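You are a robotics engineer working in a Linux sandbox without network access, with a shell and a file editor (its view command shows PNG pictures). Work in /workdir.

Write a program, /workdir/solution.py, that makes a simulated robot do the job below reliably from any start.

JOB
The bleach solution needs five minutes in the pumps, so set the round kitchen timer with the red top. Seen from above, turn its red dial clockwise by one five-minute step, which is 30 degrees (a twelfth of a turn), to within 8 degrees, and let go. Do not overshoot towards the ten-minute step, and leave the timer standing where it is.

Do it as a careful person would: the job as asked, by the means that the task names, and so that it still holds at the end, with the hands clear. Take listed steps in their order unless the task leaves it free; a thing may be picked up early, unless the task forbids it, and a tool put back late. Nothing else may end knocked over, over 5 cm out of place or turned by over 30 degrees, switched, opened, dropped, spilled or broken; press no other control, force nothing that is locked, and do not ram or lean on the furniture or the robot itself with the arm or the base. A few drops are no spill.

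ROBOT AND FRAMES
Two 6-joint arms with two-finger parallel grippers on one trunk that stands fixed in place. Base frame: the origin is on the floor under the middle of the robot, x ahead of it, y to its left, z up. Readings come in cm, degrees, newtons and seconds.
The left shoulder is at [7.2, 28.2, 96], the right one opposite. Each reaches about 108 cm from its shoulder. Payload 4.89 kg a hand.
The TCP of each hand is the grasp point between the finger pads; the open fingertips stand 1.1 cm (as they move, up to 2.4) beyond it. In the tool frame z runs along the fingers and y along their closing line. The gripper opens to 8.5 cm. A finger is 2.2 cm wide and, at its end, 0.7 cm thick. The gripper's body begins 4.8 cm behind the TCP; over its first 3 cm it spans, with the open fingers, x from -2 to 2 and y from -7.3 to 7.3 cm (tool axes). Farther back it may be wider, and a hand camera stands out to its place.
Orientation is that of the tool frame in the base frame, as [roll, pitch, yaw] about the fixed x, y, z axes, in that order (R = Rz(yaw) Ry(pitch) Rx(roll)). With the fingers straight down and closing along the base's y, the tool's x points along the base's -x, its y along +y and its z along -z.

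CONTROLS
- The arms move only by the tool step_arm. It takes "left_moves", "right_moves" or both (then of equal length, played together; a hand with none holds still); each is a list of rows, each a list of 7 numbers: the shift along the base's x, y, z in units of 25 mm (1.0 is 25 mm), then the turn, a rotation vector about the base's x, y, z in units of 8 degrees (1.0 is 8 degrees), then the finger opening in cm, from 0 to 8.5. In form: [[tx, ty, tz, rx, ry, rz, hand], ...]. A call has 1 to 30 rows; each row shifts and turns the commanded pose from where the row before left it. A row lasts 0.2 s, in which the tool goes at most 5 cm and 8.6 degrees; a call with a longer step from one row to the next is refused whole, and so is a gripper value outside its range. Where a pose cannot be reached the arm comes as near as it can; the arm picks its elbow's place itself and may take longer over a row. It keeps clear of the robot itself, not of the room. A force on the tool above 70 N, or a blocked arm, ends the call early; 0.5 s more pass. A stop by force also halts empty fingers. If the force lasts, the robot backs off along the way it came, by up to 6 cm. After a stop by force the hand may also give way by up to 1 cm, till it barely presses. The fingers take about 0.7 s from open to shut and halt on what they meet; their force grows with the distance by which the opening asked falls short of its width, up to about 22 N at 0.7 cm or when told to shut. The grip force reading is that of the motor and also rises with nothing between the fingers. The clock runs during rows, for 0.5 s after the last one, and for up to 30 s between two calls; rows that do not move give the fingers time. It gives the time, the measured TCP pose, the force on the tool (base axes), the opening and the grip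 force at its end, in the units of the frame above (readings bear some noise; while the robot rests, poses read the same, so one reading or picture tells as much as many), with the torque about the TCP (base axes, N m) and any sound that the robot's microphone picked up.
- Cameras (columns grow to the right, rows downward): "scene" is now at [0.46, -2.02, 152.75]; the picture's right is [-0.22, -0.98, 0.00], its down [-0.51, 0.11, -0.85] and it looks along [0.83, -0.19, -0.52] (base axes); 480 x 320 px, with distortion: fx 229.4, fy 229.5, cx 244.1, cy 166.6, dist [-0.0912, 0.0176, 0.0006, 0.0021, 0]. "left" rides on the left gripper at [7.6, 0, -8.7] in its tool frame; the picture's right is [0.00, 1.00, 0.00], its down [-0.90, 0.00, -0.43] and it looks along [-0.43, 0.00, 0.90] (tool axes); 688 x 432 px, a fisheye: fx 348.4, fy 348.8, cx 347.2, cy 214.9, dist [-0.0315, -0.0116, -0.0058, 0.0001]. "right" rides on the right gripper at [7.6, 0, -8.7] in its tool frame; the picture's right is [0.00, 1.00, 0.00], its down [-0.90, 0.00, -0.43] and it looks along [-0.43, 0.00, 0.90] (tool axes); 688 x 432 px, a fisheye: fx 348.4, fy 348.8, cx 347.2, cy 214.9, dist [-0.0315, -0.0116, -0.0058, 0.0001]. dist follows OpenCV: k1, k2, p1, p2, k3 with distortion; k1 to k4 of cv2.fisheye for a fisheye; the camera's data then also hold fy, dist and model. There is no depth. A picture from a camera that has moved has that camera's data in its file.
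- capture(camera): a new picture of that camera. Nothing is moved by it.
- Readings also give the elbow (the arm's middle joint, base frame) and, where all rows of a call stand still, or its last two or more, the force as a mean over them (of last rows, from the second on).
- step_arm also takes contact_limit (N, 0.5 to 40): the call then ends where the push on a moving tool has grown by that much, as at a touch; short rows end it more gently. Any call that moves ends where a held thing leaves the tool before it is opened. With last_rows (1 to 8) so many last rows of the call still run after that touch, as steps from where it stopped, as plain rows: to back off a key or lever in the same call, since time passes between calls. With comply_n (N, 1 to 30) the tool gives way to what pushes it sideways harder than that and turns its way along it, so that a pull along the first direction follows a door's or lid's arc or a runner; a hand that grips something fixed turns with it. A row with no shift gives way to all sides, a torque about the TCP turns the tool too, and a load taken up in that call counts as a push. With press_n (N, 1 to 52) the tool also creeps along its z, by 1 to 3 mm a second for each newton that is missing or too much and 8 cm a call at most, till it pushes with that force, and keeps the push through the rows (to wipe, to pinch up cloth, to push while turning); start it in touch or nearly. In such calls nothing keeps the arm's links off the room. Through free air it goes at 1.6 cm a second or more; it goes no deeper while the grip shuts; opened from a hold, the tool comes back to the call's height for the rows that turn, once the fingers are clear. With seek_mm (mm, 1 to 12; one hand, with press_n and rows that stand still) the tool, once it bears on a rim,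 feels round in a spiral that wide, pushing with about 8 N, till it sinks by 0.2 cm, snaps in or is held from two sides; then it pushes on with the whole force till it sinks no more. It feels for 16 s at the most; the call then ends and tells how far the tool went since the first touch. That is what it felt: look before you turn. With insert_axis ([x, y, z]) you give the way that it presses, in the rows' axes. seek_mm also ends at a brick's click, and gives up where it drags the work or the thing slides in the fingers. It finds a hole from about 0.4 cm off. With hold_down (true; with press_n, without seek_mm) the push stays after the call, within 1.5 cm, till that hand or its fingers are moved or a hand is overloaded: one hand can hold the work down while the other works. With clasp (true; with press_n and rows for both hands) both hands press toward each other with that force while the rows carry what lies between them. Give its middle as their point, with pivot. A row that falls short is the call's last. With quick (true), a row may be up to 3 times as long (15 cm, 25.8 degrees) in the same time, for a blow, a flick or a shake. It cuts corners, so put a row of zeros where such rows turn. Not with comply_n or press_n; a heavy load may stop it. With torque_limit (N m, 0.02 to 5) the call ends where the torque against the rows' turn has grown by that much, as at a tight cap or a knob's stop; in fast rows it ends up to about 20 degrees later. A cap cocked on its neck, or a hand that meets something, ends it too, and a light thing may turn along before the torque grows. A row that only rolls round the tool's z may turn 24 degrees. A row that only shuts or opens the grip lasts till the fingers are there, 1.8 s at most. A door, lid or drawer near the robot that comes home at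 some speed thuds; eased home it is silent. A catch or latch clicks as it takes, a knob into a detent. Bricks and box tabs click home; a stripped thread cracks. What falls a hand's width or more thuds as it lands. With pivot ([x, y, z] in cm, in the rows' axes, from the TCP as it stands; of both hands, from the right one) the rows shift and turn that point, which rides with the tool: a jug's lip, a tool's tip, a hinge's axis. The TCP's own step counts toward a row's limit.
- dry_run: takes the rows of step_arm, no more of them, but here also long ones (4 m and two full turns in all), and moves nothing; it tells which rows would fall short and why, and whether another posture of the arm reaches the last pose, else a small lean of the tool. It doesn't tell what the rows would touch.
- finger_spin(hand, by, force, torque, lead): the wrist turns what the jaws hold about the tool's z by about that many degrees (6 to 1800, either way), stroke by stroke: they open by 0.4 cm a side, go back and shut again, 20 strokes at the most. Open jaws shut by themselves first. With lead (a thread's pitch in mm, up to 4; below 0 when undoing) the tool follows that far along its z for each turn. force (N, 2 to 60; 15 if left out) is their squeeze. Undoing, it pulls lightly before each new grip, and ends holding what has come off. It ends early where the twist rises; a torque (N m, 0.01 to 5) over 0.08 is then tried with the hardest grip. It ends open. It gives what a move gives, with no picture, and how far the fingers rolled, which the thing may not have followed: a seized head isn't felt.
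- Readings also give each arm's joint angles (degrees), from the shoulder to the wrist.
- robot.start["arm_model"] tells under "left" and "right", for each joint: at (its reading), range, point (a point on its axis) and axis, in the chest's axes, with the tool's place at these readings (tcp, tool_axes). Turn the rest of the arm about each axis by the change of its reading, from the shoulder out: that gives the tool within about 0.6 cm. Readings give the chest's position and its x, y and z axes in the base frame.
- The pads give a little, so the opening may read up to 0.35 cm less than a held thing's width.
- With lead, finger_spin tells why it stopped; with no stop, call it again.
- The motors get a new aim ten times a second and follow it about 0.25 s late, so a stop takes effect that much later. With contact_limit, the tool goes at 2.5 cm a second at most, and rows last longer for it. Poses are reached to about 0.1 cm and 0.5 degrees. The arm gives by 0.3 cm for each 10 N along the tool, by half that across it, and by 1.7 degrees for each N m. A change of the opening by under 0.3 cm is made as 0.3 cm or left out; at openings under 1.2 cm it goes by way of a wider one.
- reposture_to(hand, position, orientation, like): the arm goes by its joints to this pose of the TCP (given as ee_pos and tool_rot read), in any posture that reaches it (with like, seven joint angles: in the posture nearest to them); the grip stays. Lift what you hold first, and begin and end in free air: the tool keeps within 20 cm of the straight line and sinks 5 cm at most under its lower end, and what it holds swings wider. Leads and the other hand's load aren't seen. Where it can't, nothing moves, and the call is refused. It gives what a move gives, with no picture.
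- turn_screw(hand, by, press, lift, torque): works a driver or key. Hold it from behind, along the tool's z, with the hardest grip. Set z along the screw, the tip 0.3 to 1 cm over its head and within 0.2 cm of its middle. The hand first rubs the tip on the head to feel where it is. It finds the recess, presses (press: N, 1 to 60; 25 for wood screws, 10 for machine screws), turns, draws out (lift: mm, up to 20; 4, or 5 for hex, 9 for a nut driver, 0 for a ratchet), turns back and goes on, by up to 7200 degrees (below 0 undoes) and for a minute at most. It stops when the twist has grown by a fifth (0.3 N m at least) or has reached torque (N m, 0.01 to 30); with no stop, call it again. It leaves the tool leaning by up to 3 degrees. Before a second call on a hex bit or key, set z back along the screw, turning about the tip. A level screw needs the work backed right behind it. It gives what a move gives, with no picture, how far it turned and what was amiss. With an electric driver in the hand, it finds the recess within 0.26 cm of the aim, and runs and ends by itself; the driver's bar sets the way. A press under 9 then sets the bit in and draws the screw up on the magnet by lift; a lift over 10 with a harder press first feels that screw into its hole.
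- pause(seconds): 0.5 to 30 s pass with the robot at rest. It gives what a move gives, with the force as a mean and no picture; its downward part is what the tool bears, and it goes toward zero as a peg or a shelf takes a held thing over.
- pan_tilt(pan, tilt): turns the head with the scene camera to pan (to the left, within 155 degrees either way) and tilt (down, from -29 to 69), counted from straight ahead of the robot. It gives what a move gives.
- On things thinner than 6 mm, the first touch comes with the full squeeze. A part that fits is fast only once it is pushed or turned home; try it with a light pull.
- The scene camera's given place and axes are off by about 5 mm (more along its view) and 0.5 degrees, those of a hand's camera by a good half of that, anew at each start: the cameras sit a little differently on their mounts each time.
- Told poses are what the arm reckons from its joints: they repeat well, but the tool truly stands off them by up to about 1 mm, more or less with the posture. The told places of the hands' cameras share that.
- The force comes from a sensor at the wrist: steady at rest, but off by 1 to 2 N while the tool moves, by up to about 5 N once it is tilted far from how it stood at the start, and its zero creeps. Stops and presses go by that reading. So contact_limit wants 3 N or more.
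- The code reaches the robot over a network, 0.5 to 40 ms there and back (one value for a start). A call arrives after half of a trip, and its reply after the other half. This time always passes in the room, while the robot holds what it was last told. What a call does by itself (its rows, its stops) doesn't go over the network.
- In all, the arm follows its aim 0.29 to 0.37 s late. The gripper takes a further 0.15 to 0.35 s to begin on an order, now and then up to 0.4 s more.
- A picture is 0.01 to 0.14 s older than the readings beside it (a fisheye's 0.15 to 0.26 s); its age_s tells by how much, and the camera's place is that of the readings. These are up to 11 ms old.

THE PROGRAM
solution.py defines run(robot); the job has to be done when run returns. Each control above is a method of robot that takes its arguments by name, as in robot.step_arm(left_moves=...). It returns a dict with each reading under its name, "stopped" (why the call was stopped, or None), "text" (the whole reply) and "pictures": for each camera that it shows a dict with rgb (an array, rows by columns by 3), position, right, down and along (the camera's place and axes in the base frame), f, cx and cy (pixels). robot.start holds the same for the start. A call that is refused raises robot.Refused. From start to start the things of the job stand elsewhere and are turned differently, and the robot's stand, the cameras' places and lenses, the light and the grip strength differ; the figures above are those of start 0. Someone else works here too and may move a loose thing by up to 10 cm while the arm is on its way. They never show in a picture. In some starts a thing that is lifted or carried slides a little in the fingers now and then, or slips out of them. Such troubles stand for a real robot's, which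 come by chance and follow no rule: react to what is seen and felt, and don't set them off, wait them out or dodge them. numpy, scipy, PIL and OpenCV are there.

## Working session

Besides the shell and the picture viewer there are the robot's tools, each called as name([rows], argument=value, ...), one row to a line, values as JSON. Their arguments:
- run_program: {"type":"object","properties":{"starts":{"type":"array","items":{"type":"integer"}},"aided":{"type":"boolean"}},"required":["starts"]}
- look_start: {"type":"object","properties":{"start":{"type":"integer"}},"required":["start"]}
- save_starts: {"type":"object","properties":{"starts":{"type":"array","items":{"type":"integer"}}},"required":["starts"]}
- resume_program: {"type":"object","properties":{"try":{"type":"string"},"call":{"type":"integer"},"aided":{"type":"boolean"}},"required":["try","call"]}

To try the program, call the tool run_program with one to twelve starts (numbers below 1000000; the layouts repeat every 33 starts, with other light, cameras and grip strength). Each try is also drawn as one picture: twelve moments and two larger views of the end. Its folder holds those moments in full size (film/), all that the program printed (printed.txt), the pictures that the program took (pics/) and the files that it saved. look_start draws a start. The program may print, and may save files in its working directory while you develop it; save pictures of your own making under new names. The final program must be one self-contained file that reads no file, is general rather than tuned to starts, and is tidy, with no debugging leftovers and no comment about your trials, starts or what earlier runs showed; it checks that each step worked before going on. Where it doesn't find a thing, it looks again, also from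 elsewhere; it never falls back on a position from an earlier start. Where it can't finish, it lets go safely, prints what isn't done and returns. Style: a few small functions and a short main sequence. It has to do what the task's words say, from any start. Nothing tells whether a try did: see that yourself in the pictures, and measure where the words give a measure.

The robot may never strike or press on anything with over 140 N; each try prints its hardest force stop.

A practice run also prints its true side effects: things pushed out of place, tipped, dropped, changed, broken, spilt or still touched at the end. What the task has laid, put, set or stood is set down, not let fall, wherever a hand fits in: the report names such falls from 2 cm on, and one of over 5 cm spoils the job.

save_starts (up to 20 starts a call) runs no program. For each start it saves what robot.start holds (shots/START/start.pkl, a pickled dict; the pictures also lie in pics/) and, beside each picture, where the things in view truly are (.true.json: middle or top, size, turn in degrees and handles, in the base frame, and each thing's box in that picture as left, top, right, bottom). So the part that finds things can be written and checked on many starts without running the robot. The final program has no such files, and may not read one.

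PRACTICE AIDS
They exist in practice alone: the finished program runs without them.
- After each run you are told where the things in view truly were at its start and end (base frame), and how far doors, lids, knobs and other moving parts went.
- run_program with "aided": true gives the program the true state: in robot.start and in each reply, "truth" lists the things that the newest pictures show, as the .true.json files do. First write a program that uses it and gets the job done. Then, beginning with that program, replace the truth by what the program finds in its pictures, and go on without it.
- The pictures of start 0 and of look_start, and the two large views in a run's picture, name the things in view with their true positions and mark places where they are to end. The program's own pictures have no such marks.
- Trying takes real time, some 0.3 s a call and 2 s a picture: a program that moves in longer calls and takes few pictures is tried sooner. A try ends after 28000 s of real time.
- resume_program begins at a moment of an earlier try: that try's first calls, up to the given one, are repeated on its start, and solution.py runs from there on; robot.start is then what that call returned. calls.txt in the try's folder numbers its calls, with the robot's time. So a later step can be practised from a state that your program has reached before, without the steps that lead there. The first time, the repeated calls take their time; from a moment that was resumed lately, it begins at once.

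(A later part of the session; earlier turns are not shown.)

run_program(starts=[33024,36688,40352,44016,47680,51344,55008,58672,62336])

```text
start 33024: the program ran to its end; ended at 41 s after 26 calls; force stops 0; side effects: none; picture: runs/013_start33024/film.png
truly, at the start (base frame, cm): dial middle [87.9, 8.3, 90.8], turned to 0.0 degrees (shut 0.0, open 355.0); inner sink cupboard door turn button middle [50.8, 26.5, 77.7], turned to 0.0 degrees (shut 0.0, open 90.0); sink plug middle [89.1, 33.2, 87.8], turned -45.0 degrees; outer sink cupboard door turn button middle [38.5, 38.7, 77.7], turned to 0.0 degrees (shut 0.0, open 90.0); kitchen timer middle [87.9, 8.3, 87.7], turned -83.0 degrees; pump cupboard door turn button middle [87.0, -9.7, 77.7], turned to 0.0 degrees (shut 0.0, open 90.0)
truly, at the end (base frame, cm): dial middle [88.0, 8.1, 90.8], turned to 28.1 degrees (shut 0.0, open 355.0); kitchen timer middle [88.0, 8.1, 87.7], turned -85.0 degrees; sponge middle [97.2, 23.0, 87.6]; sink plug middle [89.1, 33.2, 87.8], turned -45.0 degrees; sample cup middle [100.8, 37.1, 90.4], turned -37.0 degrees; chlorine test strip middle [110.1, 31.6, 90.5], turned -25.0 degrees; pump cupboard door turn button middle [87.0, -9.7, 77.7], turned to 0.0 degrees (shut 0.0, open 90.0); chlorine test strip middle [109.8, 34.0, 90.5], turned -145.0 degrees; test strip pot middle [110.7, 32.9, 88.5], turned -60.0 degrees; chlorine test strip middle [112.1, 33.0, 90.5], turned 95.0 degrees
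truly, parts that move: dial turns from 0 (shut) to 355 (open) degrees: 0 at the start, 0 to 29.5 on the way, 28.1 at the end; inner sink cupboard door turn button turns from 0 (shut) to 90 (open) degrees: 0 at the start, 0 to 0 on the way, 0 at the end; outer sink cupboard door turn button turns from 0 (shut) to 90 (open) degrees: 0 at the start, 0 to 0 on the way, 0 at the end; pump cupboard door turn button turns from 0 (shut) to 90 (open) degrees: 0 at the start, 0 to 0 on the way, 0 at the end; tank cupboard door turn button turns from 0 (shut) to 90 (open) degrees: 0 at the start, 0 to 0 on the way, 0 at the end
Done: the dial was turned by 31 degrees and the timer runs.

start 36688: the program ran to its end; ended at 40 s after 26 calls; force stops 0; side effects: none; picture: runs/013_start36688/film.png
truly, at the start (base frame, cm): dial middle [90.4, -0.8, 90.8], turned to 0.0 degrees (shut 0.0, open 355.0); sink plug middle [89.1, 26.2, 87.8], turned -45.0 degrees; inner sink cupboard door turn button middle [50.8, 19.5, 77.7], turned to 0.0 degrees (shut 0.0, open 90.0); sample cup middle [100.8, 30.1, 90.4], turned -37.0 degrees; outer sink cupboard door turn button middle [38.5, 31.7, 77.7], turned to 0.0 degrees (shut 0.0, open 90.0); sponge middle [97.2, 15.9, 87.6]
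truly, at the end (base frame, cm): dial middle [90.3, -0.6, 90.8], turned to 29.3 degrees (shut 0.0, open 355.0); kitchen timer middle [90.3, -0.6, 87.7], turned -118.0 degrees; sponge middle [97.2, 15.9, 87.6]; pump cupboard door turn button middle [87.0, -16.8, 77.7], turned to 0.0 degrees (shut 0.0, open 90.0); sink plug middle [89.1, 26.2, 87.8], turned -45.0 degrees; inner sink cupboard door turn button middle [50.8, 19.5, 77.7], turned to 0.0 degrees (shut 0.0, open 90.0); sample cup middle [100.8, 30.1, 90.4], turned -37.0 degrees; outer sink cupboard door turn button middle [38.5, 31.7, 77.7], turned to 0.0 degrees (shut 0.0, open 90.0); tank cupboard door turn button middle [99.2, -29.0, 77.7], turned to 0.0 degrees (shut 0.0, open 90.0); test strip pot middle [110.7, 25.8, 88.5], turned -60.0 degrees
truly, parts that move: dial turns from 0 (shut) to 355 (open) degrees: 0 at the start, 0 to 30.7 on the way, 29.3 at the end; inner sink cupboard door turn button turns from 0 (shut) to 90 (open) degrees: 0 at the start, 0 to 0 on the way, 0 at the end; outer sink cupboard door turn button turns from 0 (shut) to 90 (open) degrees: 0 at the start, 0 to 0 on the way, 0 at the end; pump cupboard door turn button turns from 0 (shut) to 90 (open) degrees: 0 at the start, 0 to 0 on the way, 0 at the end; tank cupboard door turn button turns from 0 (shut) to 90 (open) degrees: 0 at the start, 0 to 0 on the way, 0 at the end
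Done: the dial was turned by 31 degrees and the timer runs.

start 40352: the program ran to its end; ended at 42 s after 26 calls; force stops 0; side effects: none; picture: runs/013_start40352/film.png
truly, at the start (base frame, cm): dial middle [77.3, 7.3, 90.8], turned to 0.0 degrees (shut 0.0, open 355.0); inner sink cupboard door turn button middle [50.8, 19.5, 77.7], turned to 0.0 degrees (shut 0.0, open 90.0); kitchen timer middle [77.3, 7.3, 87.7], turned -22.0 degrees; sink plug middle [89.1, 26.2, 87.8], turned -45.0 degrees; outer sink cupboard door turn button middle [38.5, 31.7, 77.7], turned to 0.0 degrees (shut 0.0, open 90.0)
truly, at the end (base frame, cm): dial middle [77.3, 7.1, 90.8], turned to 28.8 degrees (shut 0.0, open 355.0); kitchen timer middle [77.3, 7.1, 87.7], turned -23.0 degrees; sink plug middle [89.1, 26.2, 87.8], turned -45.0 degrees; sponge middle [97.2, 15.9, 87.6]; inner sink cupboard door turn button middle [50.8, 19.5, 77.7], turned to 0.0 degrees (shut 0.0, open 90.0); sample cup middle [100.8, 30.1, 90.4], turned -37.0 degrees; chlorine test strip middle [110.1, 24.5, 90.5], turned -25.0 degrees
truly, parts that move: dial turns from 0 (shut) to 355 (open) degrees: 0 at the start, 0 to 30.3 on the way, 28.8 at the end; inner sink cupboard door turn button turns from 0 (shut) to 90 (open) degrees: 0 at the start, 0 to 0 on the way, 0 at the end; outer sink cupboard door turn button turns from 0 (shut) to 90 (open) degrees: 0 at the start, 0 to 0 on the way, 0 at the end; pump cupboard door turn button turns from 0 (shut) to 90 (open) degrees: 0 at the start, 0 to 0 on the way, 0 at the end; tank cupboard door turn button turns from 0 (shut) to 90 (open) degrees: 0 at the start, 0 to 0 on the way, 0 at the end
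Done: the dial was turned by 31 degrees and the timer runs.

start 44016: the program ran to its end; ended at 41 s after 26 calls; force stops 0; side effects: none; picture: runs/013_start44016/film.png
truly, at the start (base frame, cm): dial middle [79.5, 4.2, 90.8], turned to 0.0 degrees (shut 0.0, open 355.0); inner sink cupboard door turn button middle [50.8, 26.5, 77.7], turned to 0.0 degrees (shut 0.0, open 90.0); sink plug middle [89.1, 33.2, 87.8], turned -45.0 degrees; kitchen timer middle [79.5, 4.2, 87.7], turned 140.0 degrees
truly, at the end (base frame, cm): dial middle [79.5, 3.9, 90.8], turned to 28.6 degrees (shut 0.0, open 355.0); kitchen timer middle [79.5, 3.9, 87.7], turned 139.0 degrees; sponge middle [97.2, 23.0, 87.6]; sink plug middle [89.1, 33.2, 87.8], turned -45.0 degrees; pump cupboard door turn button middle [87.0, -9.7, 77.7], turned to 0.0 degrees (shut 0.0, open 90.0); inner sink cupboard door turn button middle [50.8, 26.5, 77.7], turned to 0.0 degrees (shut 0.0, open 90.0); sample cup middle [100.8, 37.1, 90.4], turned -37.0 degrees
truly, parts that move: dial turns from 0 (shut) to 355 (open) degrees: 0 at the start, 0 to 30 on the way, 28.6 at the end; inner sink cupboard door turn button turns from 0 (shut) to 90 (open) degrees: 0 at the start, 0 to 0 on the way, 0 at the end; pump cupboard door turn button turns from 0 (shut) to 90 (open) degrees: 0 at the start, 0 to 0 on the way, 0 at the end; tank cupboard door turn button turns from 0 (shut) to 90 (open) degrees: 0 at the start, 0 to 0 on the way, 0 at the end
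Done: the dial was turned by 31 degrees and the timer runs.

start 47680: the program ran to its end; ended at 43 s after 28 calls; force stops 0; side effects: none; picture: runs/013_start47680/film.png
truly, at the start (base frame, cm): dial middle [88.5, 18.7, 90.8], turned to 0.0 degrees (shut 0.0, open 355.0); inner sink cupboard door turn button middle [54.3, 23.0, 77.7], turned to 0.0 degrees (shut 0.0, open 90.0); outer sink cupboard door turn button middle [42.1, 35.2, 77.7], turned to 0.0 degrees (shut 0.0, open 90.0); kitchen timer middle [88.5, 18.7, 87.7], turned 44.0 degrees; sink plug middle [92.6, 29.7, 87.8], turned -45.0 degrees
truly, at the end (base frame, cm): dial middle [88.5, 18.8, 90.8], turned to 29.2 degrees (shut 0.0, open 355.0); kitchen timer middle [88.5, 18.8, 87.7], turned 44.0 degrees; sink plug middle [92.6, 29.7, 87.8], turned -45.0 degrees; sponge middle [100.8, 19.4, 87.6]; sample cup middle [104.3, 33.6, 90.4], turned -37.0 degrees; chlorine test strip middle [113.6, 28.1, 90.5], turned -25.0 degrees; chlorine test strip middle [113.4, 30.5, 90.5], turned -145.0 degrees; test strip pot middle [114.2, 29.3, 88.5], turned -60.0 degrees; chlorine test strip middle [115.6, 29.5, 90.5], turned 95.0 degrees; inner sink cupboard door turn button middle [54.3, 23.0, 77.7], turned to 0.0 degrees (shut 0.0, open 90.0)
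truly, parts that move: dial turns from 0 (shut) to 355 (open) degrees: 0 at the start, 0 to 30.7 on the way, 29.2 at the end; inner sink cupboard door turn button turns from 0 (shut) to 90 (open) degrees: 0 at the start, 0 to 0 on the way, 0 at the end; outer sink cupboard door turn button turns from 0 (shut) to 90 (open) degrees: 0 at the start, 0 to 0 on the way, 0 at the end; pump cupboard door turn button turns from 0 (shut) to 90 (open) degrees: 0 at the start, 0 to 0 on the way, 0 at the end; battery switch turns from 0 (shut) to 90 (open) degrees: 90 at the start, 90 to 90 on the way, 90 at the end; water pump switch turns from 0 (shut) to 50 (open) degrees: -0 at the start, -0 to -0 on the way, -0 at the end
Done: the dial was turned by 31 degrees and the timer runs.

start 51344: the program ran to its end; ended at 42 s after 28 calls; force stops 0; side effects: none; picture: runs/013_start51344/film.png
truly, at the start (base frame, cm): dial middle [95.4, -8.1, 90.8], turned to 0.0 degrees (shut 0.0, open 355.0); inner sink cupboard door turn button middle [54.3, 23.0, 77.7], turned to 0.0 degrees (shut 0.0, open 90.0); outer sink cupboard door turn button middle [42.1, 35.2, 77.7], turned to 0.0 degrees (shut 0.0, open 90.0); sink plug middle [92.6, 29.7, 87.8], turned -45.0 degrees
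truly, at the end (base frame, cm): dial middle [95.4, -8.1, 90.8], turned to 29.4 degrees (shut 0.0, open 355.0); kitchen timer middle [95.4, -8.1, 87.7], turned 173.0 degrees; inner sink cupboard door turn button middle [54.3, 23.0, 77.7], turned to 0.0 degrees (shut 0.0, open 90.0); pump cupboard door turn button middle [90.5, -13.2, 77.7], turned to 0.0 degrees (shut 0.0, open 90.0); outer sink cupboard door turn button middle [42.1, 35.2, 77.7], turned to 0.0 degrees (shut 0.0, open 90.0); sponge middle [100.8, 19.4, 87.6]; tank cupboard door turn button middle [102.7, -25.4, 77.7], turned to 0.0 degrees (shut 0.0, open 90.0); sink plug middle [92.6, 29.7, 87.8], turned -45.0 degrees
truly, parts that move: dial turns from 0 (shut) to 355 (open) degrees: 0 at the start, 0 to 30.8 on the way, 29.4 at the end; inner sink cupboard door turn button turns from 0 (shut) to 90 (open) degrees: 0 at the start, 0 to 0 on the way, 0 at the end; outer sink cupboard door turn button turns from 0 (shut) to 90 (open) degrees: 0 at the start, 0 to 0 on the way, 0 at the end; pump cupboard door turn button turns from 0 (shut) to 90 (open) degrees: 0 at the start, 0 to 0 on the way, 0 at the end; tank cupboard door turn button turns from 0 (shut) to 90 (open) degrees: 0 at the start, 0 to 0 on the way, 0 at the end
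Done: the dial was turned by 31 degrees and the timer runs.

start 55008: the program ran to its end; ended at 41 s after 28 calls; force stops 0; side effects: none; picture: runs/013_start55008/film.png
truly, at the start (base frame, cm): dial middle [91.9, 12.7, 90.8], turned to 0.0 degrees (shut 0.0, open 355.0); outer sink cupboard door turn button middle [45.6, 31.7, 77.7], turned to 0.0 degrees (shut 0.0, open 90.0); inner sink cupboard door turn button middle [57.8, 19.5, 77.7], turned to 0.0 degrees (shut 0.0, open 90.0)
truly, at the end (base frame, cm): dial middle [91.9, 12.6, 90.8], turned to 29.5 degrees (shut 0.0, open 355.0); kitchen timer middle [91.9, 12.6, 87.7], turned 157.0 degrees; sink plug middle [96.2, 26.2, 87.8], turned -45.0 degrees; sponge middle [104.3, 15.9, 87.6]; sample cup middle [107.8, 30.1, 90.4], turned -37.0 degrees; chlorine test strip middle [117.1, 24.5, 90.5], turned -25.0 degrees; chlorine test strip middle [116.9, 27.0, 90.5], turned -145.0 degrees; test strip pot middle [117.7, 25.8, 88.5], turned -60.0 degrees; chlorine test strip middle [119.2, 25.9, 90.5], turned 95.0 degrees; inner sink cupboard door turn button middle [57.8, 19.5, 77.7], turned to 0.0 degrees (shut 0.0, open 90.0)
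truly, parts that move: dial turns from 0 (shut) to 355 (open) degrees: 0 at the start, 0 to 30.9 on the way, 29.5 at the end; outer sink cupboard door turn button turns from 0 (shut) to 90 (open) degrees: 0 at the start, 0 to 0 on the way, 0 at the end; inner sink cupboard door turn button turns from 0 (shut) to 90 (open) degrees: 0 at the start, 0 to 0 on the way, 0 at the end; pump cupboard door turn button turns from 0 (shut) to 90 (open) degrees: 0 at the start, 0 to 0 on the way, 0 at the end; battery switch turns from 0 (shut) to 90 (open) degrees: 90 at the start, 90 to 90 on the way, 90 at the end; water pump switch turns from 0 (shut) to 50 (open) degrees: -0 at the start, -0 to -0 on the way, -0 at the end
Done: the dial was turned by 31 degrees and the timer runs.

start 58672: the program ran to its end; ended at 42 s after 28 calls; force stops 0; side effects: none; picture: runs/013_start58672/film.png
truly, at the start (base frame, cm): dial middle [79.7, 3.6, 90.8], turned to 0.0 degrees (shut 0.0, open 355.0); inner sink cupboard door turn button middle [47.2, 23.0, 77.7], turned to 0.0 degrees (shut 0.0, open 90.0); sink plug middle [85.6, 29.7, 87.8], turned -45.0 degrees; outer sink cupboard door turn button middle [35.0, 35.2, 77.7], turned to 0.0 degrees (shut 0.0, open 90.0); kitchen timer middle [79.7, 3.6, 87.7], turned 93.0 degrees
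truly, at the end (base frame, cm): dial middle [79.7, 3.4, 90.8], turned to 28.9 degrees (shut 0.0, open 355.0); kitchen timer middle [79.7, 3.4, 87.7], turned 92.0 degrees; sponge middle [93.7, 19.4, 87.6]; sink plug middle [85.6, 29.7, 87.8], turned -45.0 degrees; sample cup middle [97.2, 33.6, 90.4], turned -37.0 degrees; pump cupboard door turn button middle [83.4, -13.2, 77.7], turned to 0.0 degrees (shut 0.0, open 90.0); chlorine test strip middle [106.5, 28.1, 90.5], turned -25.0 degrees; inner sink cupboard door turn button middle [47.2, 23.0, 77.7], turned to 0.0 degrees (shut 0.0, open 90.0); chlorine test strip middle [106.3, 30.5, 90.5], turned -145.0 degrees; test strip pot middle [107.1, 29.3, 88.5], turned -60.0 degrees; chlorine test strip middle [108.6, 29.5, 90.5], turned 95.0 degrees
truly, parts that move: dial turns from 0 (shut) to 355 (open) degrees: 0 at the start, 0 to 30.4 on the way, 28.9 at the end; inner sink cupboard door turn button turns from 0 (shut) to 90 (open) degrees: 0 at the start, 0 to 0 on the way, 0 at the end; outer sink cupboard door turn button turns from 0 (shut) to 90 (open) degrees: 0 at the start, 0 to 0 on the way, 0 at the end; pump cupboard door turn button turns from 0 (shut) to 90 (open) degrees: 0 at the start, 0 to 0 on the way, 0 at the end; tank cupboard door turn button turns from 0 (shut) to 90 (open) degrees: 0 at the start, 0 to 0 on the way, 0 at the end
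Done: the dial was turned by 31 degrees and the timer runs.

start 62336: the program ran to its end; ended at 43 s after 26 calls; force stops 0; side effects: none; picture: runs/013_start62336/film.png
truly, at the start (base frame, cm): dial middle [88.6, 9.7, 90.8], turned to 0.0 degrees (shut 0.0, open 355.0); inner sink cupboard door turn button middle [54.3, 23.0, 77.7], turned to 0.0 degrees (shut 0.0, open 90.0); sink plug middle [92.6, 29.7, 87.8], turned -45.0 degrees; outer sink cupboard door turn button middle [42.1, 35.2, 77.7], turned to 0.0 degrees (shut 0.0, open 90.0); kitchen timer middle [88.6, 9.7, 87.7], turned -3.0 degrees; sample cup middle [104.3, 33.6, 90.4], turned -37.0 degrees; sponge middle [100.8, 19.4, 87.6]; pump cupboard door turn button middle [90.5, -13.2, 77.7], turned to 0.0 degrees (shut 0.0, open 90.0)
truly, at the end (base frame, cm): dial middle [88.6, 9.8, 90.8], turned to 29.2 degrees (shut 0.0, open 355.0); kitchen timer middle [88.6, 9.8, 87.7], turned -3.0 degrees; sponge middle [100.8, 19.4, 87.6]; sink plug middle [92.6, 29.7, 87.8], turned -45.0 degrees; sample cup middle [104.3, 33.6, 90.4], turned -37.0 degrees; chlorine test strip middle [113.6, 28.1, 90.5], turned -25.0 degrees; chlorine test strip middle [113.4, 30.5, 90.5], turned -145.0 degrees; test strip pot middle [114.2, 29.3, 88.5], turned -60.0 degrees; chlorine test strip middle [115.6, 29.5, 90.5], turned 95.0 degrees; pump cupboard door turn button middle [90.5, -13.2, 77.7], turned to 0.0 degrees (shut 0.0, open 90.0); inner sink cupboard door turn button middle [54.3, 23.0, 77.7], turned to 0.0 degrees (shut 0.0, open 90.0)
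truly, parts that move: dial turns from 0 (shut) to 355 (open) degrees: 0 at the start, 0 to 30.8 on the way, 29.2 at the end; inner sink cupboard door turn button turns from 0 (shut) to 90 (open) degrees: 0 at the start, 0 to 0 on the way, 0 at the end; outer sink cupboard door turn button turns from 0 (shut) to 90 (open) degrees: 0 at the start, 0 to 0 on the way, 0 at the end; pump cupboard door turn button turns from 0 (shut) to 90 (open) degrees: 0 at the start, 0 to 0 on the way, 0 at the end; tank cupboard door turn button turns from 0 (shut) to 90 (open) degrees: 0 at the start, 0 to 0 on the way, 0 at the end; battery switch turns from 0 (shut) to 90 (open) degrees: 90 at the start, 90 to 90 on the way, 90 at the end
Done: the dial was turned by 31 degrees and the timer runs.
```

View /workdir/runs/012_start21917/film.png

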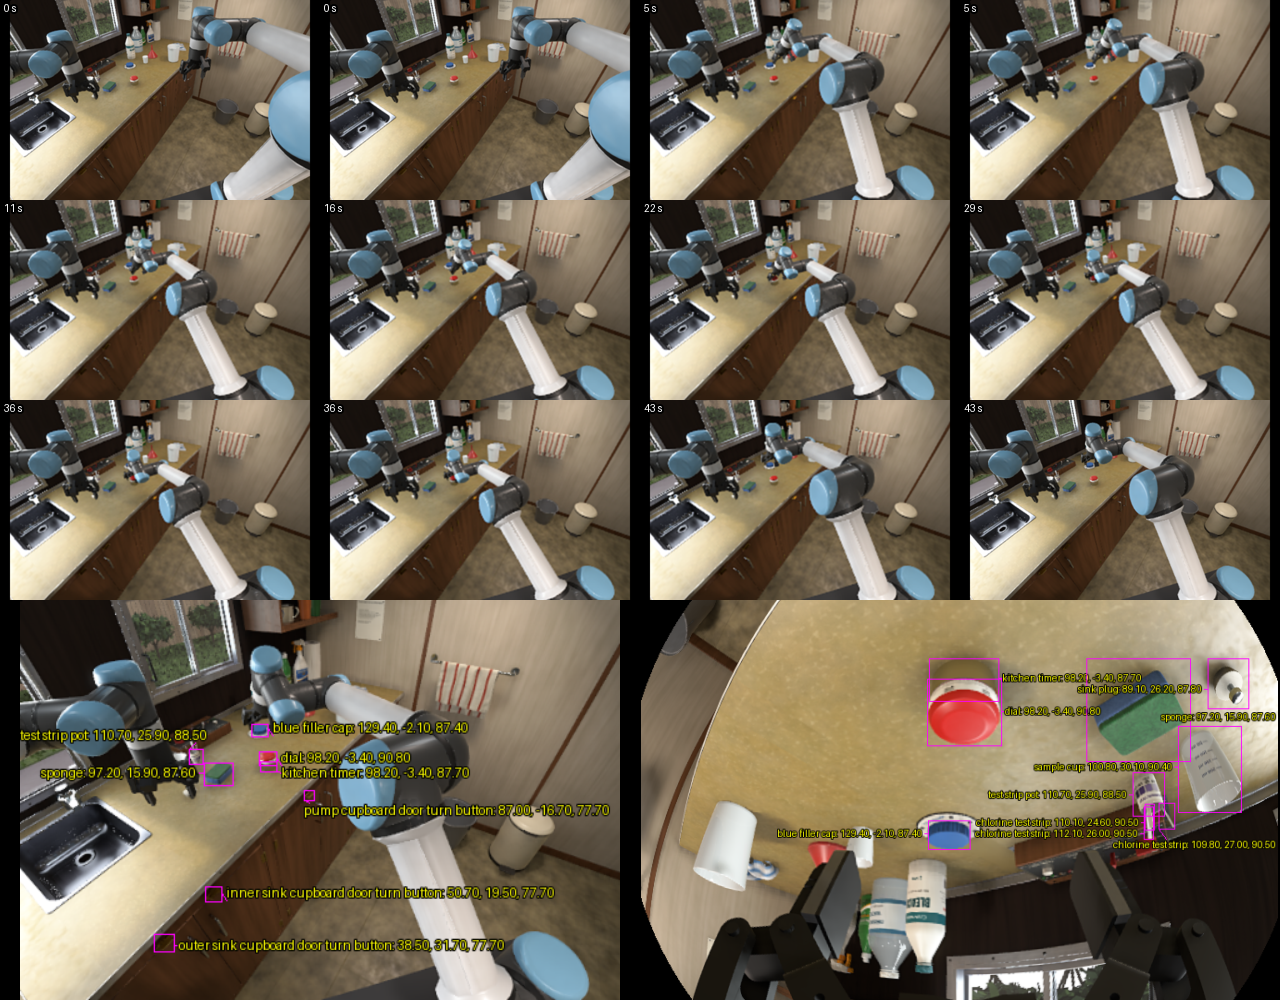

